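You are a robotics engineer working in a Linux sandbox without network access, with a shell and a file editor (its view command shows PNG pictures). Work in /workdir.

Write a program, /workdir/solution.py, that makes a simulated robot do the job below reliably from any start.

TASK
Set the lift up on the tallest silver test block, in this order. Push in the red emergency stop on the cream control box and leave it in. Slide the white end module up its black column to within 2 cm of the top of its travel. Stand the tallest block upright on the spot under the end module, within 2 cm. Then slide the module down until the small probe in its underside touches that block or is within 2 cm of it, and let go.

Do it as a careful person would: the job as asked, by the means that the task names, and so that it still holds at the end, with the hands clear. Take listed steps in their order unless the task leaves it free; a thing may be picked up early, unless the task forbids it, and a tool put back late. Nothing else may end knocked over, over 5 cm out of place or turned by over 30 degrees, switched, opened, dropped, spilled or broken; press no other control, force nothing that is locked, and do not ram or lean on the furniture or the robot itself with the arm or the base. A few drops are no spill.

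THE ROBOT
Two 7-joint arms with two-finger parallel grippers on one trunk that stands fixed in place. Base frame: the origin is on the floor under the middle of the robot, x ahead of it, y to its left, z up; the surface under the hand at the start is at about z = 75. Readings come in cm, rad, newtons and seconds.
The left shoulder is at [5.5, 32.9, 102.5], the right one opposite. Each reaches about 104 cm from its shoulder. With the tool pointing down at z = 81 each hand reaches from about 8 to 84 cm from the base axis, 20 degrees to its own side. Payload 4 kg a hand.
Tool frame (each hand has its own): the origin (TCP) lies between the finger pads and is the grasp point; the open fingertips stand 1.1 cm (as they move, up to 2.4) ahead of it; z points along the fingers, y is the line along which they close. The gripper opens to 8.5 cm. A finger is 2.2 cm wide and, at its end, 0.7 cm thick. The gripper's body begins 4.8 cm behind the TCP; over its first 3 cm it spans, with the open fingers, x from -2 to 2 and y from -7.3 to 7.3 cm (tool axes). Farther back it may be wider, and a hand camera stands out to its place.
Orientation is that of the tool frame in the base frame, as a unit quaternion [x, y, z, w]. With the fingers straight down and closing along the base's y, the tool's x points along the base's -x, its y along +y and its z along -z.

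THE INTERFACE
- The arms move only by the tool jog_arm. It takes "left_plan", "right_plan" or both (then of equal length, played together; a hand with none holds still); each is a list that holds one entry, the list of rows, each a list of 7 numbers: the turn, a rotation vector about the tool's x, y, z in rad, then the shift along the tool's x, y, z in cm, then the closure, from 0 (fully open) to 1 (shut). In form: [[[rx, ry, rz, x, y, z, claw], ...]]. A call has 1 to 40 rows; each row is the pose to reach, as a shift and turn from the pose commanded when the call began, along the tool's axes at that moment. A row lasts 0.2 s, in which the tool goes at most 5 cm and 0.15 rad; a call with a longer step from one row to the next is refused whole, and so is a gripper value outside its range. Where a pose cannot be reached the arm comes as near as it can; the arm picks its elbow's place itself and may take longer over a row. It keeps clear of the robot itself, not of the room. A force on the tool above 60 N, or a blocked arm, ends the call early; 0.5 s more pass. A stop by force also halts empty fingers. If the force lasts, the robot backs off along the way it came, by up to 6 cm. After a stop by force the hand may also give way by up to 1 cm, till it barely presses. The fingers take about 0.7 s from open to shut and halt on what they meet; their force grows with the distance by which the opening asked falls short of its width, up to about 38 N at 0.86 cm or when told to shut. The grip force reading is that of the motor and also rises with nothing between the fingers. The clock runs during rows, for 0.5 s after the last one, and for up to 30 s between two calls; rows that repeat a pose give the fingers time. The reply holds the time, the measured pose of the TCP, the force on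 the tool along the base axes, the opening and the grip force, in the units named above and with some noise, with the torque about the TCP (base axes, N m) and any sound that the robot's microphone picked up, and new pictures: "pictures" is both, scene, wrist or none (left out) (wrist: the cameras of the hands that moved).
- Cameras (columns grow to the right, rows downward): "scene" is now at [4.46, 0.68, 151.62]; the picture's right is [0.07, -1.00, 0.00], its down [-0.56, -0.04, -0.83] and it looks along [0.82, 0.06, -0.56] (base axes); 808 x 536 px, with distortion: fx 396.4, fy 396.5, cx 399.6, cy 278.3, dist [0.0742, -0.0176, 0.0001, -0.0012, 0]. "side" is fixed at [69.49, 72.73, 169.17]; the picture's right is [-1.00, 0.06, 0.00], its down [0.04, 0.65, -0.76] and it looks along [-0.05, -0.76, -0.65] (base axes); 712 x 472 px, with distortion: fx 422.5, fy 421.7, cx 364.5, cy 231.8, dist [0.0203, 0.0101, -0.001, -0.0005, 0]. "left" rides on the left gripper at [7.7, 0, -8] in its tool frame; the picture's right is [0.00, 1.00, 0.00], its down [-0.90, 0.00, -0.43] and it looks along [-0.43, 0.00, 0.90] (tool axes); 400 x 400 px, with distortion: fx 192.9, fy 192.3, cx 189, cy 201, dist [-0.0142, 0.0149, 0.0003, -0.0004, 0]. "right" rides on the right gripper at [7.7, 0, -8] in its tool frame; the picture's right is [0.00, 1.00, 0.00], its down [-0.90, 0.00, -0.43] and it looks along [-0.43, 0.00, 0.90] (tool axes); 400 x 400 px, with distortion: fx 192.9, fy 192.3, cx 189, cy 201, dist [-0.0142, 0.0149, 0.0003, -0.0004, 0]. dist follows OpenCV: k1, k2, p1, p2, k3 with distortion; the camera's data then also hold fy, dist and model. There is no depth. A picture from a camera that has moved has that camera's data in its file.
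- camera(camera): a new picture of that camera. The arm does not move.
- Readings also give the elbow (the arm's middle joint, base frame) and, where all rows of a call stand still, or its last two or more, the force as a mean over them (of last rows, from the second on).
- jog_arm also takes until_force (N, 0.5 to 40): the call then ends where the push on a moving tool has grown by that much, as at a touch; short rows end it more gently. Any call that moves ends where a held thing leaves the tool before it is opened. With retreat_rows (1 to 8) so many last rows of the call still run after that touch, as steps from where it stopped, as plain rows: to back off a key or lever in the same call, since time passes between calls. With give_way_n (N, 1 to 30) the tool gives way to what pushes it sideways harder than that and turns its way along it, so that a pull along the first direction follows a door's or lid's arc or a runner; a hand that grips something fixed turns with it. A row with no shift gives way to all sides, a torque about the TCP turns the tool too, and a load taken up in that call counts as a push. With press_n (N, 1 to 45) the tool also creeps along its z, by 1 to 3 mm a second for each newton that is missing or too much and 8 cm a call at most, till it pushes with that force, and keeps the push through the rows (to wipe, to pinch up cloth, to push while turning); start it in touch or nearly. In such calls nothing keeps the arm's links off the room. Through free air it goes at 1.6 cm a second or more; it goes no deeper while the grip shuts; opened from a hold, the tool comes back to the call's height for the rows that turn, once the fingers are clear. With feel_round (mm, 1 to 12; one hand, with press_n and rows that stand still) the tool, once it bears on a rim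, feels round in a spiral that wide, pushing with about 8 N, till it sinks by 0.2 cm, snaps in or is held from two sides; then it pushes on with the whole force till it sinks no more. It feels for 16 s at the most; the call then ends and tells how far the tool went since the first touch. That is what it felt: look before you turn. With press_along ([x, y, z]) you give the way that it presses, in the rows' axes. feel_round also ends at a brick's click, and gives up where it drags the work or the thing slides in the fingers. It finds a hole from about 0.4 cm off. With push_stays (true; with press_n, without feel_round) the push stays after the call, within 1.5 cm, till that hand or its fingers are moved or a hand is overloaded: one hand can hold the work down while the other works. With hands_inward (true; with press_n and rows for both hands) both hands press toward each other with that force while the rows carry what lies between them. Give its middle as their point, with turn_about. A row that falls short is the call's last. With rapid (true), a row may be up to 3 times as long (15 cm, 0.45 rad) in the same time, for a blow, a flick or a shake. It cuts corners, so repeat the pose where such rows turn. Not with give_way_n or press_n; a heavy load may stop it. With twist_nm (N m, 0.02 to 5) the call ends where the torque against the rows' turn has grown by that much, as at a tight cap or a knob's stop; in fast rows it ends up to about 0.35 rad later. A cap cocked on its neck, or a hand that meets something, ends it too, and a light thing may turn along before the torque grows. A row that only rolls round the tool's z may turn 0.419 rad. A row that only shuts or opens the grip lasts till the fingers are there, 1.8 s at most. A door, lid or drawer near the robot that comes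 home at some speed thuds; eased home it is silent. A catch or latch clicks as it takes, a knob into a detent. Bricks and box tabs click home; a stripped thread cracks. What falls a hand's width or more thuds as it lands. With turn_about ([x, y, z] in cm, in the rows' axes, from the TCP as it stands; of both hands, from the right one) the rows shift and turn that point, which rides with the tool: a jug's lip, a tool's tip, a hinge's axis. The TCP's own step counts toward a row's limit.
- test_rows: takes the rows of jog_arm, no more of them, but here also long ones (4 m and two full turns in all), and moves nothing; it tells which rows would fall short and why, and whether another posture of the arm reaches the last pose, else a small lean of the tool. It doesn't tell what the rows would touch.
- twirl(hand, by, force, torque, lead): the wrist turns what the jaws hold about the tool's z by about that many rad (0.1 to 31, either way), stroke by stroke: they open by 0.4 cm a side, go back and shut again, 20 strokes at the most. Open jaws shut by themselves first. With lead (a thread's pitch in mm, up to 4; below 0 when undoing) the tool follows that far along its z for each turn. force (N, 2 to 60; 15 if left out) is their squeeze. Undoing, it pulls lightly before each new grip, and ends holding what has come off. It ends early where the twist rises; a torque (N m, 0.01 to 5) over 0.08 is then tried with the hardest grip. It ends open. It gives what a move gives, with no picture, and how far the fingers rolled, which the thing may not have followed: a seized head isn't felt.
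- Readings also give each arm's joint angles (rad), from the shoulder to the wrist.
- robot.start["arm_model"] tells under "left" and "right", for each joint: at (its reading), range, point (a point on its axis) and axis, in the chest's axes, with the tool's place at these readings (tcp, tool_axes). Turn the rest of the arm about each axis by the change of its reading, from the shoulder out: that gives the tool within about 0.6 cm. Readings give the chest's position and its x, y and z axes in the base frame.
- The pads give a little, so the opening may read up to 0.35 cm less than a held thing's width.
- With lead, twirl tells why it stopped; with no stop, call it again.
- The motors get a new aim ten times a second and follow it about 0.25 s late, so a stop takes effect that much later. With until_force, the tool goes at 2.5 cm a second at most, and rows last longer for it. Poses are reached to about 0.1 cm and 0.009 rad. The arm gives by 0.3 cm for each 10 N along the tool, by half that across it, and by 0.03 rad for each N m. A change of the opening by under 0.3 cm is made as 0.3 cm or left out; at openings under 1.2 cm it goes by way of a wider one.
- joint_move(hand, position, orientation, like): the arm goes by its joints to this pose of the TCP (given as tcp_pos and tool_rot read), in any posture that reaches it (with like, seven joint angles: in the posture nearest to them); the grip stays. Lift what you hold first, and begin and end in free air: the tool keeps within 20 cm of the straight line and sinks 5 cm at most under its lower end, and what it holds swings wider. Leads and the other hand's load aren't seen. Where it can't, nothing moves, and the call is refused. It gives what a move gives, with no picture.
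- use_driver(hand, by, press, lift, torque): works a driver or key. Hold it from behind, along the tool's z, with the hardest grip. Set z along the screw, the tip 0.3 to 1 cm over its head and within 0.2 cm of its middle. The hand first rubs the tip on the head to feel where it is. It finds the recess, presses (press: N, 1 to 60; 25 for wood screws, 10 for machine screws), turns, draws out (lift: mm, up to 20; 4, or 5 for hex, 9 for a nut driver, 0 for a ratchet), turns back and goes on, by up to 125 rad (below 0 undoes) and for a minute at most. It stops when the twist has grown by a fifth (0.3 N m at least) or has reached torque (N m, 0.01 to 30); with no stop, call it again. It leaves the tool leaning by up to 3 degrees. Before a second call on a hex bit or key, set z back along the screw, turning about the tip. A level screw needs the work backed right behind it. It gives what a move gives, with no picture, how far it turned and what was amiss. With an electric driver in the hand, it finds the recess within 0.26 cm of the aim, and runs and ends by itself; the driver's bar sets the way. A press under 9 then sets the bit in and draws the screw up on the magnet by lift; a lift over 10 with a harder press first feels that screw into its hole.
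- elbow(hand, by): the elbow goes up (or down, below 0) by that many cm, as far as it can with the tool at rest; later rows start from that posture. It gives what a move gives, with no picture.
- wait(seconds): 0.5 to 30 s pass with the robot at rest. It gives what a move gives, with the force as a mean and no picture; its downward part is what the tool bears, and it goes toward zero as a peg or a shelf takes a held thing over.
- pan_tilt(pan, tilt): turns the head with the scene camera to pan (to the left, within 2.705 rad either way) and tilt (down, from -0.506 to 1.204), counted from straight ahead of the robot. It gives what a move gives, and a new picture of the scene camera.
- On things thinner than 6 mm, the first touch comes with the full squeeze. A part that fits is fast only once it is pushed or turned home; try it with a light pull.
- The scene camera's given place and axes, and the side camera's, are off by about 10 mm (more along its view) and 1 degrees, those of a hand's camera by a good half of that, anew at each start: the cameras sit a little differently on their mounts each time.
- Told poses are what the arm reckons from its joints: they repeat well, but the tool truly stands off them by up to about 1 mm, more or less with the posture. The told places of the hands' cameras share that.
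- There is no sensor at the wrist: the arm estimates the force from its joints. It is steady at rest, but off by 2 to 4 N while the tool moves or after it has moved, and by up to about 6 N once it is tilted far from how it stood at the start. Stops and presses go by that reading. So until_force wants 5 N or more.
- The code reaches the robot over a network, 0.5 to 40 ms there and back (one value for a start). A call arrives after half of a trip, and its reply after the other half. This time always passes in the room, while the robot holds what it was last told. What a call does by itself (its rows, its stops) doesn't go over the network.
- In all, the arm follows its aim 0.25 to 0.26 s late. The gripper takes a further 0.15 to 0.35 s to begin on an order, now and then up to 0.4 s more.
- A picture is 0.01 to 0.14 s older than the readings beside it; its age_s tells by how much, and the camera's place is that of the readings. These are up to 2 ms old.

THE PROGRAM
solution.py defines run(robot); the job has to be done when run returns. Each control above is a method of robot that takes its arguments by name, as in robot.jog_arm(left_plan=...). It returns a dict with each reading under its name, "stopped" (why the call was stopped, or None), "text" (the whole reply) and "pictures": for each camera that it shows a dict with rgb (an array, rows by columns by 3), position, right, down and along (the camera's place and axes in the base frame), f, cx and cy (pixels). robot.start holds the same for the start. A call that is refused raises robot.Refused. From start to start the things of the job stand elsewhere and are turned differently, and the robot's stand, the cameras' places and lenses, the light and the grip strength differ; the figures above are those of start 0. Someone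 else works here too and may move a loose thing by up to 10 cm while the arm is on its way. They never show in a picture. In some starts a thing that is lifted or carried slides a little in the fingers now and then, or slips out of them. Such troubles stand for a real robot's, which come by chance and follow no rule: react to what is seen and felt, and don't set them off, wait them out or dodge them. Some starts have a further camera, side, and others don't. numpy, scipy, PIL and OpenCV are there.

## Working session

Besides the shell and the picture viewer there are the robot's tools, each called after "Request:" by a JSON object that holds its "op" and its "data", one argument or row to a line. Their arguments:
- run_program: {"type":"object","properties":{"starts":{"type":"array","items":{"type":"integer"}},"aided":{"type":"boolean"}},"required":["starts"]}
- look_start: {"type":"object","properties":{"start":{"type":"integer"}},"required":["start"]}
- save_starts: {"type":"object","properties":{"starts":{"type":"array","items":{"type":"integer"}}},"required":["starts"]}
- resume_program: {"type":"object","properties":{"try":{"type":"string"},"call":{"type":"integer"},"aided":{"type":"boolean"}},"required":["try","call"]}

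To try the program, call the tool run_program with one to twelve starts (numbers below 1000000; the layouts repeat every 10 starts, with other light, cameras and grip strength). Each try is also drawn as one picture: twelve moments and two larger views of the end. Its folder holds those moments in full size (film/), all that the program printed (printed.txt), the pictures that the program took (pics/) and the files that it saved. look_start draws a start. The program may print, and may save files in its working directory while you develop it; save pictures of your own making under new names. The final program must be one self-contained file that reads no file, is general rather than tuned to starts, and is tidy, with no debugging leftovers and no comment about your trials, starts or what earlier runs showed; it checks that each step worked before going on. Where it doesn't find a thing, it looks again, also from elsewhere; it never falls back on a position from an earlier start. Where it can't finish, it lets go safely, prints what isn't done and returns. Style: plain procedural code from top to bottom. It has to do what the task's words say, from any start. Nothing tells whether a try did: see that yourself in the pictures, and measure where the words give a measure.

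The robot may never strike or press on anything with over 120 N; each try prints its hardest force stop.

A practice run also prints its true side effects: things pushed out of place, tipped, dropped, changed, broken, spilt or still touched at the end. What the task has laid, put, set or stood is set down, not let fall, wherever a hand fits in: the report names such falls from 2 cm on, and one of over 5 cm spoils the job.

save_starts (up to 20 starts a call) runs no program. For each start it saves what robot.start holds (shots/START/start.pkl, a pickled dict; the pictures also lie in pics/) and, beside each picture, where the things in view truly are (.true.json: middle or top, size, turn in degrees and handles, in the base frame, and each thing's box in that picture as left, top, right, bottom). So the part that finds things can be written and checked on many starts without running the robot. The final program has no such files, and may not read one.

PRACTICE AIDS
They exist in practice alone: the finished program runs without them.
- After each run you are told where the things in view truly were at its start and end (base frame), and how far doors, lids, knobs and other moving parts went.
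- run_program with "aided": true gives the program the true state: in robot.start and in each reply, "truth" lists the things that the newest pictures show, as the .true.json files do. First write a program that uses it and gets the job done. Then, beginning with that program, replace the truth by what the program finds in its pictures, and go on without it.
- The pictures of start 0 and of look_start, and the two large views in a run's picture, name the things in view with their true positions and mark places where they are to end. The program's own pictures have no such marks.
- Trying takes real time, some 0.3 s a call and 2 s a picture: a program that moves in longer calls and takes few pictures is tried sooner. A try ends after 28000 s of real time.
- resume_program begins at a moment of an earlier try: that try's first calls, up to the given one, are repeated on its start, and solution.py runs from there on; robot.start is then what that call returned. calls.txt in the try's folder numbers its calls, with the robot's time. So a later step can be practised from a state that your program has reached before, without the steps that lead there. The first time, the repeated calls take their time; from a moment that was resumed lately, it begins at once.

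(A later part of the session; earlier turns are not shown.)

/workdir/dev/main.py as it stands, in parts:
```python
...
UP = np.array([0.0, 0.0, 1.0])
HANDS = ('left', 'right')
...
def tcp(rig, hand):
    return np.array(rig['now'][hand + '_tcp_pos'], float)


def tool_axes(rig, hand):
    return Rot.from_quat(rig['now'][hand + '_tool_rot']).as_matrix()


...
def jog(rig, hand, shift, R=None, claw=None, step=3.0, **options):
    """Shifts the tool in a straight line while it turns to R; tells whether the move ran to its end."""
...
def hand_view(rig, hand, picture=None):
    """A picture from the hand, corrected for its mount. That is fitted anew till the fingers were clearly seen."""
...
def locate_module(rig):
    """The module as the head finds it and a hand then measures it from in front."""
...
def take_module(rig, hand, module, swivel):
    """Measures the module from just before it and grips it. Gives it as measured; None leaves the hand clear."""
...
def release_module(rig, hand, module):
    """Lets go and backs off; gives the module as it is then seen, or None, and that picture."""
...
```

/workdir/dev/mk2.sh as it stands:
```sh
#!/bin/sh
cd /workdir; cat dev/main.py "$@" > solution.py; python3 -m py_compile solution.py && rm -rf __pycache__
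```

```bash
cd /workdir; sed -n '/^locate_stop/,$p' runs/014_start25/dbg.txt | grep -v 'fit_m\|stop_at' | cut -c1-215 | head -48
```

```text
locate_stop( ) -> [70.19, 30.43, 82.18]
    swing( left [75.19, 23.43, 100.18] R(az-8,p90) ) -> False | t31.8 [51.86, 22.9, 100.5] F[-0.7, -1.6, 1.4] w8.53 q[1.56, 0.17, 1.36, 2.33, -0.33, -0.04, 0.1]  
    swing( left [45.0, 52.0, 114.0] R(az-15,p55) ) -> True | t38.6 [45.0, 52.03, 114.01] F[0.3, -2.0, 0.9] w8.53 q[-0.56, 0.02, 0.28, 1.71, -0.6, 1.17, 1.27]  
    swing( left [52.4, 38.93, 100.4] R(az-2,p43) ) -> True | t47.5 [52.41, 38.96, 100.44] F[-1.6, 0.3, 0.5] w8.53 q[-0.28, 0.08, 0.01, 2.31, 1.43, -0.24, -1.2]  
    jog( left [-0.66, -16.01, -0.04] None ) -> True | t50.7 [51.75, 22.86, 100.41] F[-0.8, 0.6, 0.0] w8.53 q[1.57, 0.17, 1.36, 2.34, -0.32, -0.04, 0.09]  
locate_stop( ) -> [70.2, 30.42, 82.12]
    swing( left [70.2, 30.42, 100.12] R(az-2,p90) ) -> True | t57.1 [70.18, 30.46, 100.08] F[-0.3, 0.2, 1.2] w8.53 q[0.04, 0.9, -0.01, 0.6, 0.01, 1.65, -0.0]  
    jog( left [0.0, 0.0, 0.0] {claw=1.00}) -> True | t59.6 [70.18, 30.44, 100.12] F[0.9, 1.0, 1.1] w0.0 q[0.04, 0.9, -0.01, 0.6, 0.01, 1.65, -0.0]  
    jog( left [0.02, -0.02, -11.0] None {claw=1.00 step=2.00}) -> True | t61.3 [70.22, 30.43, 89.09] F[-1.3, 0.1, 1.8] w0.0 q[0.04, 0.93, -0.01, 0.88, 0.01, 1.33, -0.0]  
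    jog( left [-0.11, 0.14, -2.97] None {step=1.00 until_force=15}) -> True | t63.1 [70.13, 30.59, 86.09] F[-0.3, 1.2, 2.2] w0.0 q[0.03, 0.96, -0.01, 0.93, 0.01, 1.26, -0.0]  
    jog( left [-0.0, -0.0, -4.0] {step=0.25 until_force=25}) -> False | t66.9 [70.17, 30.59, 84.35] F[0.0, 2.0, 4.2] w0.0 q[0.03, 0.97, -0.01, 0.96, 0.01, 1.2, -0.0] click stopped in row 16 (left hand): the force on
    jog( left [0.05, -0.16, 4.74] None {step=2.00}) -> True | t68.0 [70.14, 30.4, 89.01] F[1.7, 0.6, 2.4] w0.0 q[0.04, 0.93, -0.01, 0.88, 0.01, 1.33, -0.0]  
push_cap( left [70.2, 30.42, 82.12] ) -> True
    jog( left [-0.0, 0.0, 11.0] {step=2.00}) -> True | t69.8 [70.18, 30.35, 100.01] F[-0.6, 0.3, 0.0] w0.0 q[0.04, 0.9, -0.0, 0.6, 0.01, 1.65, -0.0]  
    jog( left [0.0, 0.0, 0.0] {claw=0.00}) -> True | t71.4 [70.18, 30.35, 100.04] F[-0.3, 0.2, 0.8] w8.53 q[0.04, 0.9, -0.0, 0.6, 0.01, 1.65, -0.0]  
    swing( left [45.0, 52.0, 114.0] R(az-15,p55) ) -> True | t75.8 [45.03, 52.0, 113.98] F[-0.3, -1.3, 2.0] w8.53 q[-0.76, 0.02, 0.07, 1.71, -0.59, 1.16, 1.27]  
scan_module(<view> ) -> {tip=[97.29, -7.88, 83.0] az=-0.10 score=1.97}
    swing( left [78.09, -5.86, 101.1] R(az-6,p0) 1.30 ) -> True | t84.8 [78.09, -5.82, 101.09] F[-2.9, 1.4, -0.3] w8.53 q[1.31, 1.37, 1.28, 1.52, -0.58, -0.36, -0.73]  
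locate_module( ) -> {tip=[95.12, -6.35, 83.86] az=-0.10 score=1.59}
    swing( left [84.88, -5.27, 96.96] R(az-6,p0) 1.55 ) -> True | t87.4 [84.9, -5.26, 96.98] F[-2.2, -0.3, 1.3] w8.53 q[1.18, 1.63, 1.54, 1.29, -0.3, -0.22, -1.32]  
    jog( left [2.87, -0.36, -0.02] None {step=1.50}) -> True | t88.5 [87.77, -5.59, 96.89] F[-1.6, -0.5, 0.7] w8.53 q[1.11, 1.64, 1.56, 1.16, -0.32, -0.16, -1.31]  
    jog( left [6.97, -0.71, 0.07] None {step=0.50 until_force=12}) -> True | t92.2 [94.71, -6.4, 96.97] F[-1.5, -1.3, 1.6] w8.53 q[0.91, 1.68, 1.69, 0.78, -0.4, 0.03, -1.34]  
    jog( left [0.0, 0.0, 0.0] {claw=1.00}) -> True | t93.8 [94.7, -6.26, 96.99] F[-0.7, -0.3, 1.2] w7.27 q[0.91, 1.67, 1.69, 0.78, -0.39, 0.04, -1.33]  
take_module( left {tip=[95.12, -6.35, 83.86] az=-0.10 score=1.59} 1.55 ) -> {tip=[95.04, -6.33, 83.86] az=-0.10 score=1.53}
    jog( left [0.0, 0.0, 3.0] {step=0.60}) -> True | t95.4 [94.69, -6.24, 97.93] F[1.6, 2.3, -4.8] w7.24 q[0.91, 1.62, 1.61, 0.79, -0.35, 0.03, -1.27]  
    jog( left [0.0, 0.0, 0.0] {claw=0.00}) -> True | t97.5 [94.7, -6.26, 98.3] F[-1.2, -0.6, 1.6] w8.53 q[0.91, 1.62, 1.61, 0.78, -0.35, 0.04, -1.27]  
    jog( left [-9.94, 1.05, 0.0] {step=2.00}) -> True | t99.1 [84.77, -5.22, 100.04] F[-1.5, -0.8, 1.7] w8.53 q[1.18, 1.53, 1.47, 1.31, -0.29, -0.24, -1.21]  
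    jog( left [-8.95, 0.94, 0.0] {step=2.00}) -> True | t100.7 [75.8, -4.39, 100.06] F[-1.5, -2.1, 0.1] w8.53 q[1.39, 1.51, 1.46, 1.63, -0.24, -0.36, -1.26]  
travel_left(<view> {tip=[95.02, -6.34, 85.13] az=-0.10 score=1.60} ) -> 9.80
    swing( left [84.77, -5.34, 98.23] R(az-6,p0) 1.30 ) -> True | t103.2 [84.75, -5.3, 98.22] F[-2.3, 0.1, 1.8] w8.53 q[1.16, 1.47, 1.3, 1.29, -0.71, -0.3, -0.66]  
    jog( left [3.01, -0.31, -0.01] None {step=1.50}) -> True | t104.5 [87.79, -5.64, 98.23] F[0.1, 0.0, -0.1] w8.53 q[1.09, 1.51, 1.35, 1.16, -0.77, -0.22, -0.64]  
    jog( left [6.94, -0.65, -0.02] None {step=0.50 until_force=12}) -> True | t108.0 [94.68, -6.31, 98.17] F[-1.7, -1.4, 2.4] w8.53 q[0.91, 1.68, 1.75, 0.78, -1.04, 0.07, -0.74]  
    jog( left [0.0, 0.0, 0.0] {claw=1.00}) -> True | t109.8 [94.68, -6.27, 98.2] F[-1.1, -0.8, 1.6] w7.24 q[0.91, 1.69, 1.77, 0.78, -1.04, 0.08, -0.74]  
take_module( left {tip=[95.02, -6.34, 85.13] az=-0.10 score=1.60} 1.30 ) -> {tip=[95.02, -6.32, 85.11] az=-0.10 score=1.55}
    jog( left [0.0, 0.0, 3.0] {step=0.60}) -> True | t111.4 [94.7, -6.24, 99.22] F[3.6, -3.8, -7.6] w7.24 q[0.91, 1.61, 1.64, 0.79, -0.99, 0.05, -0.65]  
    jog( left [0.0, 0.0, 0.0] {claw=0.00}) -> True | t113.4 [94.67, -6.31, 99.57] F[-2.5, 0.2, 1.0] w8.53 q[0.91, 1.62, 1.66, 0.79, -0.99, 0.06, -0.66]  
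    jog( left [-9.95, 0.97, 0.0] {step=2.00}) -> True | t114.9 [84.73, -5.28, 101.16] F[-1.6, -1.0, 1.1] w8.53 q[1.14, 1.36, 1.21, 1.3, -0.69, -0.33, -0.55]  
    jog( left [-8.96, 0.88, 0.0] {step=2.00}) -> True | t116.5 [75.82, -4.43, 101.2] F[-0.6, 0.2, 1.6] w8.53 q[1.33, 1.29, 1.19, 1.62, -0.62, -0.46, -0.61]  
travel_left(<view> {tip=[95.04, -6.26, 86.39] az=-0.10 score=1.55} ) -> 9.60
    swing( left [84.79, -5.23, 99.49] R(az-6,p0) 1.70 ) -> True | t121.1 [84.8, -5.22, 99.49] F[-3.2, -0.1, 1.6] w8.53 q[1.19, 1.66, 1.66, 1.3, 0.21, -0.21, -1.89]  
    jog( left [2.95, -0.4, 0.07] None {step=1.50}) -> True | t122.2 [87.69, -5.65, 99.57] F[-2.2, -0.3, 1.1] w8.53 q[1.12, 1.64, 1.65, 1.17, 0.21, -0.16, -1.88]  
    jog( left [7.03, -0.65, -0.01] None {step=0.50 until_force=12}) -> True | t125.9 [94.79, -6.29, 99.56] F[-2.4, 1.3, 0.9] w8.53 q[0.91, 1.6, 1.59, 0.79, 0.22, 0.02, -1.83]  
    jog( left [0.0, 0.0, 0.0] {claw=1.00}) -> True | t127.8 [94.81, -6.28, 99.51] F[-1.5, -0.9, 1.5] w7.24 q[0.91, 1.6, 1.58, 0.78, 0.22, 0.04, -1.82]  
take_module( left {tip=[95.04, -6.26, 86.39] az=-0.10 score=1.55} 1.70 ) -> {tip=[95.02, -6.33, 86.46] az=-0.10 score=1.54}
    jog( left [0.0, 0.0, 3.0] {step=0.60}) -> False | t129.8 [94.82, -6.27, 99.82] F[-1.6, -2.0, -5.6] w7.24 q[0.91, 1.56, 1.51, 0.78, 0.25, 0.03, -1.75]  stopped in row 5 (left hand): the arm was blocked (hand on s
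    jog( left [0.0, 0.0, 0.0] {claw=0.00}) -> True | t131.4 [94.86, -6.27, 99.94] F[-1.6, -0.8, 2.0] w8.53 q[0.9, 1.56, 1.51, 0.78, 0.25, 0.03, -1.75]  
    jog( left [-9.95, 1.0, 0.0] {step=2.00}) -> True | t132.9 [84.81, -5.25, 100.03] F[-0.7, -1.7, 2.7] w8.53 q[1.19, 1.59, 1.59, 1.29, 0.17, -0.2, -1.75]  
    jog( left [-8.96, 0.9, 0.0] {step=2.00}) -> True | t134.5 [75.91, -4.41, 100.25] F[-2.6, -0.9, 2.0] w8.53 q[1.4, 1.6, 1.61, 1.61, 0.18, -0.31, -1.76]  
```

```bash
cd /workdir; for d in runs/01[012]_start*; do echo $d $(sed -n '/^take_module/,/claw=0.00/p' $d/dbg.txt | sed -n '1,/claw=0.00/p' | grep 'jog' | sed 's/.*| t[0-9.]* \[[^,]*, [^,]*, \([0-9.]*\)\] F\[[^,]*, [^,]*, \([-0-9.]*\)\].*/\1(\2)/' | tr '\n' ' '); done
cat > dev/lift.py <<'EOF'


def nearer_hand(rig, point):
    return 'left'
def run(robot):
    rig = {'robot': robot, 'now': robot.start, 'arms': robot.start['arm_model'], 'claw': {}, 'axes': {}, 'mount': {}}
    for hand in HANDS:
        rig['claw'][hand] = 0.0
        rig['axes'][hand] = tool_axes(rig, hand)
        rig['mount'][hand] = dict(shift=np.zeros(3), roll=0.0, score=1.2)
        hand_view(rig, hand, robot.start['pictures'].get(hand))
    hand = 'left'
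    module = take_module(rig, hand, locate_module(rig), 1.55)
    asked = tcp(rig, hand)[2]
    for _ in range(25):
        before = tcp(rig, hand)[2]
        whole = jog(rig, hand, (before + 3 - asked) * UP, step=0.6)
        asked = before + 3 if whole else tcp(rig, hand)[2]
        if tcp(rig, hand)[2] - before < 0.05:
            break
    release_module(rig, hand, module)
EOF
dev/mk2.sh dev/trace.py dev/lift.py
```

```text
runs/010_start20 100.11(-4.3) 103.16(-3.2) 106.16(-2.0) 109.1(-3.0) 111.98(-4.2) 114.95(-2.3) 117.9(-3.4) 120.93(-6.3) 123.41(-10.3) 123.53(-3.0) 123.62(3.2)
runs/011_start21 99.78(-4.0) 102.91(-4.1) 105.98(-4.1) 108.92(-6.2) 111.97(-3.6) 114.94(-8.3) 117.93(-3.4) 120.71(-6.7) 123.35(-5.2) 123.41(-4.6) 123.46(2.9)
runs/011_start22 99.79(-7.8) 102.99(-6.9) 105.97(-8.6) 109.04(-7.0) 112.02(-8.6) 115.0(-7.6) 118.03(-7.3) 121.01(-5.8) 123.34(-16.5) 123.43(-7.5) 123.49(-0.8)
runs/011_start23 100.15(-7.1) 103.18(-6.1) 106.26(-4.6) 109.2(-6.9) 112.2(-7.0) 115.26(-7.2) 118.22(-5.0) 121.17(-6.6) 123.52(-15.1) 123.62(-6.7) 123.71(2.4)
runs/011_start24 99.52(-4.1) 102.44(-4.1) 105.42(-6.2) 108.36(-5.9) 111.34(-5.1) 114.75(-5.5) 117.78(-4.5) 120.87(-6.5) 123.21(-11.8) 123.29(-3.6) 123.32(2.9)
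runs/011_start25 100.16(-6.9) 103.25(-4.3) 106.14(-6.6) 109.06(-7.8) 112.13(-5.8) 115.11(-6.3) 118.16(-8.9) 121.04(-5.8) 123.38(-10.3) 123.44(-5.8) 123.49(0.8)
runs/011_start26 100.16(-6.1) 103.27(-5.9) 106.16(-6.4) 109.23(-6.8) 112.24(-6.5) 115.24(-6.0) 118.3(-6.5) 121.24(-6.7) 123.43(-15.4) 123.89(-7.5) 123.95(0.3)
runs/011_start27 99.64(-4.1) 102.63(-6.2) 105.6(-1.6) 108.45(-5.7) 111.45(2.3) 114.42(-4.6) 117.36(-8.6) 120.32(-1.6) 123.12(-2.3) 123.24(-0.7) 123.28(3.3)
runs/011_start28 99.98(-7.7) 102.87(-9.0) 105.84(-9.0) 108.92(-9.2) 111.81(-8.7) 114.78(-9.8) 117.76(-9.6) 120.81(-8.9) 123.62(-10.0) 123.8(-1.6) 123.82(-0.9)
runs/011_start29 99.99(-7.5) 103.13(-9.4) 106.14(-8.2) 109.17(-7.6) 112.15(-8.3) 115.2(-8.0) 118.14(-6.4) 121.16(-8.0) 123.44(-11.7) 123.61(-11.0) 123.64(-0.7)
runs/012_start28 99.67(-7.8) 102.71(-8.9) 105.69(-8.1) 108.63(-8.0) 111.6(-7.3) 114.57(-7.5) 117.5(-8.3) 120.4(-11.8) 123.19(-13.5) 123.41(-4.7) 123.49(0.3)
runs/012_start32 99.42(-8.0) 102.44(-8.6) 105.37(-7.2) 108.34(-7.5) 111.35(-10.0) 114.25(-4.0) 117.16(-7.8) 120.16(-5.5) 123.13(-11.3) 123.35(-2.6) 123.27(-1.8)
runs/012_start39 99.56(-5.4) 102.56(-3.3) 105.47(-3.1) 108.43(-0.4) 111.37(-3.2) 114.33(-6.0) 117.23(-2.7) 120.21(-0.3) 123.08(-3.6) 123.16(-1.2) 123.17(2.8)
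```

Request:
{"op": "run_program", "data": {
  "starts": [25],
  "aided": true
}}

```text
start 25: the program ran to its end; ended at 69 s after 39 calls; force stops 0; side effects: none; picture: runs/015_start25/film.png
truly, at the start (base frame, cm): emergency stop middle [70.1, 30.3, 81.5], slid to 0.0 (shut 0.0, open 0.7); end module middle [111.2, -8.1, 95.1], slid to 2.0 (shut 0.0, open 28.0); tall test block middle [64.1, 8.5, 80.5], turned -170.0 degrees; spot under the end module top [94.8, -6.5, 75.0], turned -90.0 degrees; network plug middle [33.4, -35.8, 76.2], turned -174.0 degrees; laptop lid middle [36.5, -55.9, 78.5], turned to -0.0 degrees (shut -1.0, open 135.0); short test block middle [55.0, 50.0, 78.7], turned -93.0 degrees; speed dial middle [64.2, 29.7, 80.4], turned to 70.0 degrees (shut 0.0, open 70.0); down button middle [63.8, 37.3, 79.8], slid to -0.0 (shut 0.0, open 0.3); probe button middle [64.1, 34.0, 79.8], slid to -0.0 (shut 0.0, open 0.3); laptop middle [36.9, -55.8, 76.8], turned -84.0 degrees; usb stick middle [51.4, 18.3, 75.4], turned -20.0 degrees; power switch middle [64.2, 41.8, 79.8], turned to 20.0 degrees (shut 0.0, open 20.0); up button middle [66.6, 37.6, 79.8], slid to -0.0 (shut 0.0, open 0.3); cycle button middle [67.0, 34.3, 79.8], slid to -0.0 (shut 0.0, open 0.3)
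truly, at the end (base frame, cm): emergency stop middle [70.1, 30.3, 81.5], slid to 0.0 (shut 0.0, open 0.7); end module middle [111.2, -8.1, 113.8], slid to 20.71 (shut 0.0, open 28.0); tall test block middle [64.1, 8.5, 80.5], turned -170.0 degrees; spot under the end module top [94.8, -6.5, 75.0], turned -90.0 degrees; laptop lid middle [36.5, -55.9, 78.5], turned to -0.0 degrees (shut -1.0, open 135.0); laptop middle [36.9, -55.8, 76.8], turned -84.0 degrees; network plug tab middle [33.4, -35.9, 77.0], turned to -0.0 degrees (shut 0.0, open 14.0); network plug middle [33.4, -35.8, 76.2], turned -174.0 degrees
truly, parts that move: emergency stop slides from 0 (shut) to 7 (open) mm: 0 at the start, 0 to 0 on the way, 0 at the end; end module slides from 0 (shut) to 280 (open) mm: 20 at the start, 20 to 207.1 on the way, 207.1 at the end; laptop lid turns from -1 (shut) to 135 (open) degrees: -0 at the start, -0 to -0 on the way, -0 at the end; speed dial turns from 0 (shut) to 70 (open) degrees: 70 at the start, 70 to 70 on the way, 70 at the end; down button slides from 0 (shut) to 3 (open) mm: -0 at the start, -0 to -0 on the way, -0 at the end; probe button slides from 0 (shut) to 3 (open) mm: -0 at the start, -0 to -0 on the way, -0 at the end; power switch turns from 0 (shut) to 20 (open) degrees: 20 at the start, 20 to 20 on the way, 20 at the end; up button slides from 0 (shut) to 3 (open) mm: -0 at the start, -0 to -0 on the way, -0 at the end
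```

```bash
cd /workdir; cat dev/mk2.sh; wc -l dev/main.py; sed -n 1,440p dev/main.py
```

```text
#!/bin/sh
cd /workdir; cat dev/main.py "$@" > solution.py; python3 -m py_compile solution.py && rm -rf __pycache__
853 dev/main.py
"""Sets the lift up on the tallest silver test block.

The head camera proposes where things are, and the hand cameras measure them by fitting their outlines.
Lengths are in cm and angles in rad, in the base frame unless said otherwise.
"""
import cv2
import numpy as np
from scipy.optimize import least_squares
from scipy.spatial.transform import Rotation as Rot

UP = np.array([0.0, 0.0, 1.0])
HANDS = ('left', 'right')
HAND_CAMERA = np.array([7.7, 0.0, -8.0])        # in the tool's axes
HEAD_POSES = ((0.3, 0.68), (-0.3, 0.68), (0.0, 0.5), (0.6, 0.8), (-0.6, 0.8), (0.0, 0.9))
TABLE = 75.0
STOP_HEIGHT = 7.0                               # of the stop's cap over the table, roughly
BLOCK_COUNT = 3
BLOCK_WIDTH = 3.6
BLOCK_GRIP = 3.8                                # the grip lies this far under a block's top
BLOCK_PITCH = np.radians(30)                    # leaning so little, the hand fits under the raised module
CARRY_HEIGHT = 1.6                              # low, so that a block that slips stays upright
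SHELL_WIDTH = 7.1
MODULE_GRIP = 13.1                              # the grip lies this far over the probe's tip
COLUMN_BEHIND = 30.0                            # from the probe to the column's front
COLUMN_OVER = 31.3                              # from the probe's tip to the column's top, at the top of travel
PROBE_GAP = 0.5


# ---------------------------------------------------------------- geometry

def unit(v):
    return v / (np.linalg.norm(v, axis=-1, keepdims=True) + 1e-9)


def heading(az):
    return np.stack([np.cos(az), np.sin(az), 0 * az], -1)


def bearing(origin, target):
    return np.arctan2(target[1] - origin[1], target[0] - origin[0])


def apart(a, b):
    """The distance between two points, seen from above."""
    return np.linalg.norm((a - b)[:2])


def quarter_turn(angle):
    """The angle less whole quarter turns, between -45 and 45 degrees."""
    return (angle + np.pi / 4) % (np.pi / 2) - np.pi / 4


def at_height(origin, through, z):
    """Where the line from origin through a point has the height z."""
    return origin + (through - origin) * np.asarray((z - origin[2]) / (through[..., 2] - origin[2]))[..., None]


def tool_frame(az, pitch):
    """Tool axes that point toward az and down by pitch, with the fingers side by side and the camera on top."""
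    z = np.cos(pitch) * heading(az) - np.sin(pitch) * UP
    x = np.sin(pitch) * heading(az) + np.cos(pitch) * UP
    return np.column_stack([x, np.cross(z, x), z])


# ---------------------------------------------------------------- arms

def tcp(rig, hand):
    return np.array(rig['now'][hand + '_tcp_pos'], float)


def tool_axes(rig, hand):
    return Rot.from_quat(rig['now'][hand + '_tool_rot']).as_matrix()


def opening(rig, hand):
    return rig['now'][hand + '_gripper_width']


def shoulder(rig, hand):
    return np.array(rig['arms'][hand]['point'][1]) + rig['now']['chest position']


def nearer_hand(rig, point):
    return min(HANDS, key=lambda hand: apart(shoulder(rig, hand), point))


def tool_at(rig, hand, angles):
    """The tool's place and axes at these joint angles."""
    arm = rig['arms'][hand]
    R, shift = np.eye(3), np.array(rig['now']['chest position'], float)
    for point, axis, turn in zip(np.array(arm['point']), np.array(arm['axis']), angles - np.array(arm['at'])):
        joint = R @ point + shift
        R = R @ cv2.Rodrigues(unit(axis) * turn)[0]
        shift = joint - R @ point
    return R @ arm['tcp'] + shift, R @ np.array(arm['tool_axes']).T


def posture(rig, hand, p, R, swivel=0.0):
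    """Joint angles for a tool pose, or None. The elbow is on top at swivel 0 and level, on the inside, at 1.57."""
    low, high = np.array(rig['arms'][hand]['range']).T
    az = (1 if hand == 'right' else -1) * bearing(shoulder(rig, hand), p - 31 * R[:, 2])
    wish = np.array([az + 0.3 * swivel, 0.6 + 0.6 * swivel, swivel, 1.4, 0, 0, -swivel])
    weight = np.array([0.02, 0.02, 0.5, 0.02, 0.03, 0.02, 0.03])

    def error(angles):
        at, axes = tool_at(rig, hand, angles)
        return np.r_[at - p, 30 * Rot.from_matrix(axes @ R.T).as_rotvec(), weight * (angles - wish)]

    seeds = [np.clip(wish + bend * np.eye(7)[5], low + 0.2, high - 0.2) for bend in (0.6, -0.6)]
    fits = [least_squares(error, seed, bounds=(low + 0.15, high - 0.15), xtol=1e-4, ftol=1e-4) for seed in seeds]
    best = min(fits, key=lambda fit: fit.cost)
    return best.x if np.linalg.norm(best.fun[:6]) < 0.15 else None


def swing(rig, hand, p, R, swivel=0.0):
    """Moves through free air by the joints; tells whether the hand got there."""
    angles = posture(rig, hand, p, R, swivel)
    if angles is None:
        return False
    try:
        rig['now'] = rig['robot'].joint_move(hand=hand, position=p.tolist(), like=angles.tolist(),
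                                             orientation=Rot.from_matrix(R).as_quat().tolist())
    except rig['robot'].Refused:
        return False
    note_axes(rig, hand, R)
    return np.linalg.norm(tcp(rig, hand) - p) < 1


def jog(rig, hand, shift, R=None, claw=None, step=3.0, **options):
    """Shifts the tool in a straight line while it turns to R; tells whether the move ran to its end."""
    start = rig['axes'][hand]
    R = start if R is None else R
    if claw is not None:
        rig['claw'][hand] = claw
    move = np.r_[Rot.from_matrix(start.T @ R).as_rotvec(), start.T @ shift]
    count = int(np.clip(np.ceil(max(np.linalg.norm(move[3:]) / step, np.linalg.norm(move[:3]) / 0.1)), 1, 40))
    rows = [[*(move * k / count).tolist(), rig['claw'][hand]] for k in range(1, count + 1)]
    rig['now'] = rig['robot'].jog_arm(**{hand + '_plan': [rows]}, pictures='none', **options)
    note_axes(rig, hand, R)
    return not rig['now']['stopped']


def note_axes(rig, hand, R):
    """Keeps the commanded axes, from which the next rows count, unless the tool fell well short of them."""
    reached = tool_axes(rig, hand)
    rig['axes'][hand] = R if Rot.from_matrix(R.T @ reached).magnitude() < 0.08 else reached


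def go(rig, hand, p, R=None, **options):
    """Moves the tool straight to a pose; tells whether it got there."""
    return jog(rig, hand, p - tcp(rig, hand), R, **options) and np.linalg.norm(tcp(rig, hand) - p) < 0.8


def set_claw(rig, hand, claw):
    jog(rig, hand, np.zeros(3), claw=claw)


def back_off(rig, hand, by):
    jog(rig, hand, -by * rig['axes'][hand][:, 2], step=2.0)


def park(rig, hand):
    """Takes the hand up and aside, out of the head camera's view."""
    side = 1 if hand == 'left' else -1
    p = np.array([45.0, 52.0 * side, TABLE + 39])
    if np.linalg.norm(tcp(rig, hand) - p) < 1:
        return
    if tcp(rig, hand)[2] < TABLE + 21:
        jog(rig, hand, (TABLE + 23 - tcp(rig, hand)[2]) * UP)
    if not swing(rig, hand, p, tool_frame(-side * np.radians(15), np.radians(55))):
        raise RuntimeError(f'the {hand} arm cannot move aside')


# ---------------------------------------------------------------- pictures

def as_view(picture):
    """A picture with its camera's axes, and its colours as lightness, redness and yellowness."""
    lab = cv2.cvtColor(picture['rgb'].astype(np.float32) / 255, cv2.COLOR_RGB2Lab)
    return dict(picture, lab=cv2.GaussianBlur(lab, (0, 0), 0.6), position=np.array(picture['position'], float),
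                axes=np.array([picture['right'], picture['down'], picture['along']], float))


def to_pixels(view, seen):
    """The pixels of points that are given in the camera's own axes."""
    depth = np.maximum(seen[..., 2], 0.1)
    x, y = np.clip(seen[..., 0] / depth, -2, 2), np.clip(seen[..., 1] / depth, -2, 2)
    k1, k2, p1, p2, k3 = view['dist']
    r = x * x + y * y
    gain = 1 + r * (k1 + r * (k2 + r * k3))
    return np.stack([view['f'] * (x * gain + 2 * p1 * x * y + p2 * (r + 2 * x * x)) + view['cx'],
                     view['fy'] * (y * gain + 2 * p2 * x * y + p1 * (r + 2 * y * y)) + view['cy']], -1)


def project(view, points):
    return to_pixels(view, (points - view['position']) @ view['axes'].T)


def in_picture(view, points):
    pixels = project(view, points)
    size = np.array(view['lab'].shape[1::-1])
    ahead = (points - view['position']) @ view['axes'][2] > 3
    return ahead & ((pixels > 4) & (pixels < size - 4)).all(-1)


def sight(view, pixel):
    """The direction in which a pixel looks."""
    lens = np.array([[view['f'], 0, view['cx']], [0, view['fy'], view['cy']], [0, 0, 1]])
    x, y = cv2.undistortPoints(np.array([[pixel]], float), lens, np.array(view['dist'], float))[0, 0]
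    return unit(np.array([x, y, 1]) @ view['axes'])


def colours_at(view, pixels):
    flat = pixels.reshape(-1, 2).astype(np.float32)
    grid = np.resize(flat, (len(flat) // 1024 + 1, 1024, 2))
    colours = cv2.remap(view['lab'], grid, None, cv2.INTER_LINEAR, borderMode=cv2.BORDER_REPLICATE)
    return colours.reshape(-1, 3)[:len(flat)].reshape(*pixels.shape[:-1], 3)


def colour_step(view, ends, reach, count=5):
    """The mean change of colour across lines whose two ends are given in pixels, up to reach pixels to each side."""
    start, run = ends[..., :1, :], ends[..., 1:, :] - ends[..., :1, :]
    points = start + run * ((np.arange(count) + 1) / (count + 1))[:, None]
    across = unit(run[..., ::-1] * [1, -1]) * reach
    return np.mean([colours_at(view, points + k * across) - colours_at(view, points - k * across)
                    for k in (1 / 3, 2 / 3, 1)], axis=(0, -2))


def edge_strength(view, ends, reach, count=5):
    return np.log1p(np.linalg.norm(colour_step(view, ends, reach, count) * [1, 1.5, 1.5], axis=-1) / 4)


def climb(score, guess, spread, reach, rounds, count=300):
    """Cross-entropy search for the numbers with the best score(trials, reach), while the reach narrows."""
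    chance = np.random.default_rng(0)
    best, cover = np.array(guess, float), np.diag(np.square(spread))
    for reach in np.geomspace(reach, 1.5, rounds):
        trials = np.vstack([best, chance.multivariate_normal(best, cover, count)])
        elite = trials[np.argsort(-score(trials, reach))[:count // 10]]
        best = elite.mean(0)
        cover = 1.2 * np.cov(elite.T) + 0.1 * cover
    return best, score(best[None], reach)[0]


def fit_mount(view, p, R, width):
    """How a hand's camera is shifted and rolled on its mount, from the dark outline of the open finger pads."""
    half, tip, root, inner, outer = 1.05, 1.0, -2.6, width / 2, width / 2 + 0.7
    pad = np.array([[-half, outer, root], [-half, inner, root], [-half, inner, tip],
                    [half, inner, tip], [half, outer, tip], [half, outer, tip - 0.9]])
    edges = np.stack([pad[:-1], pad[1:]], 1)
    edges = np.concatenate([edges, edges[:, ::-1] * [1, -1, 1]])
    seen = (edges @ R.T + p - view['position']) @ view['axes'].T
    spread = np.array([0.4, 0.4, 0.6, 0.008])

    def score(trials, reach):
        moved = seen - trials[:, None, None, :3]
        rolled = moved - trials[:, None, None, 3:] * np.cross([0, 0, 1], moved)
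        step = colour_step(view, to_pixels(view, rolled), reach)[..., 0]
        return (np.sign(step) * np.sqrt(np.abs(step))).mean(-1) - 0.02 * np.square(trials / spread).sum(-1)

    best, fit = climb(score, np.zeros(4), spread, 9, 20, 500)
    return dict(shift=best[:3], roll=best[3], score=fit)


def hand_view(rig, hand, picture=None):
    """A picture from the hand, corrected for its mount. That is fitted anew till the fingers were clearly seen."""
    view, mount = as_view(picture or rig['robot'].camera(camera=hand)['pictures'][hand]), rig['mount'][hand]
    if mount['score'] < 3.5 and opening(rig, hand) > 8.4:
        fit = fit_mount(view, tcp(rig, hand), tool_axes(rig, hand), opening(rig, hand))
        mount = rig['mount'][hand] = max(mount, fit, key=lambda mount: mount['score'])
    return dict(view, position=view['position'] + mount['shift'] @ view['axes'],
                axes=Rot.from_rotvec([0, 0, -mount['roll']]).as_matrix() @ view['axes'])


def head_view(rig, pan, tilt):
    for hand in HANDS:
        park(rig, hand)
    rig['now'] = rig['robot'].pan_tilt(pan=pan, tilt=tilt)
    return as_view(rig['now']['pictures']['scene'])


def view_pair(rig, hand, p, R):
    """Two pictures from either side of a tool pose; none if it is out of reach."""
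    aside = 8 * R[:, 1]
    if posture(rig, hand, p + aside, R) is None:
        return []
    park(rig, 'left' if hand == 'right' else 'right')
    if not swing(rig, hand, p - aside, R):
        return []
    first = hand_view(rig, hand)
    go(rig, hand, p + aside)
    return [first, hand_view(rig, hand)]


def look_down_at(rig, target, turn=0.0):
    """A pair of pictures from the nearer hand, with the target above the fingers."""
    hand = nearer_hand(rig, target)
    az = bearing(shoulder(rig, hand), target) + turn
    for elevation in np.radians([55, 68, 80]):
        R = tool_frame(az, elevation - np.radians(12))
        views = view_pair(rig, hand, target - 36 * tool_frame(az, elevation)[:, 2] - R @ HAND_CAMERA, R)
        if views:
            return views
    return []


# ---------------------------------------------------------------- the emergency stop

def sight_stop(view):
    """The line of sight to a red cap of about 3 cm with a yellow collar, or None."""
    _, red, yellow = np.moveaxis(view['lab'], -1, 0)
    caps = cv2.morphologyEx(((red > 25) & (red > 0.9 * yellow)).astype(np.uint8), cv2.MORPH_CLOSE, np.ones((3, 3)))
    collar = (yellow > 36) & (np.abs(red) < 0.5 * yellow)
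    rows, columns = np.indices(caps.shape)
    best, most = None, 0.2
    for outline in cv2.findContours(caps, cv2.RETR_EXTERNAL, cv2.CHAIN_APPROX_SIMPLE)[0]:
        blob = cv2.moments(cv2.convexHull(outline))
        if blob['m00'] < 15:
            continue
        middle, radius = np.array([blob['m10'], blob['m01']]) / blob['m00'], np.sqrt(blob['m00'] / np.pi)
        ray = sight(view, middle)
        depth = (TABLE + STOP_HEIGHT - view['position'][2]) / min(ray[2], -0.05) * (ray @ view['axes'][2])
        share = (collar & (np.hypot(columns - middle[0], rows - middle[1]) < 2.3 * radius)).sum() / blob['m00']
        if 1.0 < radius * depth / view['f'] < 2.4 and share > most:
            best, most = ray, share
    return best


def stop_at_height(view, z):
    ray = sight_stop(view)
    return None if ray is None else at_height(view['position'], view['position'] + ray, z)


def locate_stop(rig):
    """The top of the stop's cap, where the lines of sight from two hand pictures meet."""
    for look, pose in enumerate(HEAD_POSES):
        guess = stop_at_height(head_view(rig, *pose), TABLE + STOP_HEIGHT)
        views = [] if guess is None else look_down_at(rig, guess, 0.4 * (look % 2))
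        rays = [sight_stop(view) for view in views]
        if not rays or any(ray is None for ray in rays):
            continue
        across = [np.eye(3) - np.outer(ray, ray) for ray in rays]
        cap = np.linalg.solve(sum(across), sum(a @ view['position'] for a, view in zip(across, views)))
        if np.linalg.norm(across[0] @ (cap - views[0]['position'])) < 0.5 and abs(cap[2] - TABLE - STOP_HEIGHT) < 3:
            return cap
    raise RuntimeError('the emergency stop was not found')


def push_cap(rig, hand, cap):
    """Centres the shut fingers over the cap and pushes; tells whether it was heard or seen to stay in."""
    for _ in range(4):
        go(rig, hand, cap + 7 * UP, claw=1.0, step=2.0)
        before = stop_at_height(hand_view(rig, hand), cap[2] - 0.4)
        if before is None:
            return False
        cap = before + 0.4 * UP
        if apart(cap, tcp(rig, hand)) < 0.6:
            break
    else:
        return False
    above = tcp(rig, hand)
    go(rig, hand, cap + 4 * UP, step=1.0, until_force=15)
    jog(rig, hand, -4 * UP, step=0.25, until_force=25)
    clicked = 'click' in str(rig['now'].get('heard'))
    go(rig, hand, above, step=2.0)
    view = hand_view(rig, hand)
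    sunk = [stop_at_height(view, before[2] - depth) for depth in (0, 0.7)]
    return clicked or (sunk[0] is not None and apart(sunk[1], before) < min(apart(sunk[0], before), 0.2))


def press_stop(rig):
    for _ in range(3):
        cap = locate_stop(rig)
        hand = nearer_hand(rig, cap)
        if not swing(rig, hand, cap + 18 * UP, tool_frame(bearing(shoulder(rig, hand), cap), np.pi / 2)):
            continue
        set_claw(rig, hand, 1.0)
        pressed = push_cap(rig, hand, cap)
        back_off(rig, hand, 11)
        set_claw(rig, hand, 0.0)
        if pressed:
            return
    raise RuntimeError('the emergency stop does not stay in')


# ---------------------------------------------------------------- finding the module

def shell_points():
    """The module's white shell, a D-shaped prism, from the probe's tip; x runs along its arm toward the column."""
    arc = np.linspace(-np.pi / 2, np.pi / 2, 13)
    points = []
    for z, radius in ((1.3, 3.4), (1.6, 3.5), (19.3, 3.65), (19.85, 3.4), (20.05, 2.9)):
        points += [[-radius * np.cos(a), radius * np.sin(a), z] for a in arc] + [[4.6, -radius, z], [4.6, radius, z]]
    return np.array(points)


def on_module(poses, points):
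    """Points of the module in the base frame, for each pose: x, y, z of the probe's tip and the arm's direction."""
    along, across = heading(poses[:, 3:]), heading(poses[:, 3:] + np.pi / 2)
    return poses[:, None, :3] + points[:, :1] * along + points[:, 1:2] * across + points[:, 2:] * UP


def shell_outline(view, pose, count):
    """Evenly spread points of the shell that make its outline in a picture."""
    shell = shell_points()
    pixels = project(view, on_module(pose[None], shell)[0])
    loop = cv2.convexHull(pixels.astype(np.float32), returnPoints=False)[:, 0]
    loop = np.r_[loop, loop[0]]
    length = np.r_[0, np.cumsum(np.linalg.norm(np.diff(pixels[loop], axis=0), axis=1))]
    return np.stack([np.interp(np.linspace(0, length[-1], count + 1), length, axis) for axis in shell[loop].T], -1)


def unlike_white(colours):
    return np.maximum(np.hypot(colours[..., 1], colours[..., 2]) - 9, 0) / 6 + np.maximum(55 - colours[..., 0], 0) / 20


def module_score(view, poses, reach, count=40):
    pixels = project(view, on_module(poses, shell_outline(view, poses.mean(0), count)))
    strength = edge_strength(view, np.stack([pixels[:, :-1], pixels[:, 1:]], 2), reach, 2)
    middle = pixels.mean(1, keepdims=True)
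    filling = colours_at(view, middle + (pixels - middle) * np.resize([0.75, 0.4], count + 1)[:, None])
    return strength.mean(-1) - np.minimum(unlike_white(filling), 1.5).mean(-1)


def column_seen(view, poses, heights):
    """Whether a picture is black where the column stands for these poses, at these heights over the probe's tip."""
    line = on_module(poses, np.array([[COLUMN_BEHIND, 0, z] for z in heights]))
    return in_picture(view, line) & (colours_at(view, project(view, line))[..., 0] < 33)


def fit_module(view, module, spread, reach):
    """The module near the given one: its tip goes by the shell's outline, its arm's direction by the column."""
    def score(tips, reach):
        return module_score(view, np.c_[tips, np.full(len(tips), module['az'])], reach)

    tip, fit = climb(score, module['tip'], spread, reach, 16)
    poses = np.r_[tip, module['az']] + np.arange(-0.5, 0.5, 0.005)[:, None] * [0, 0, 0, 1]
    black = column_seen(view, poses, range(23, 29)).mean(-1) > 0.7
    return dict(tip=tip, az=np.median(poses[black, 3]), score=fit) if black.any() else dict(module, score=0.0)
```

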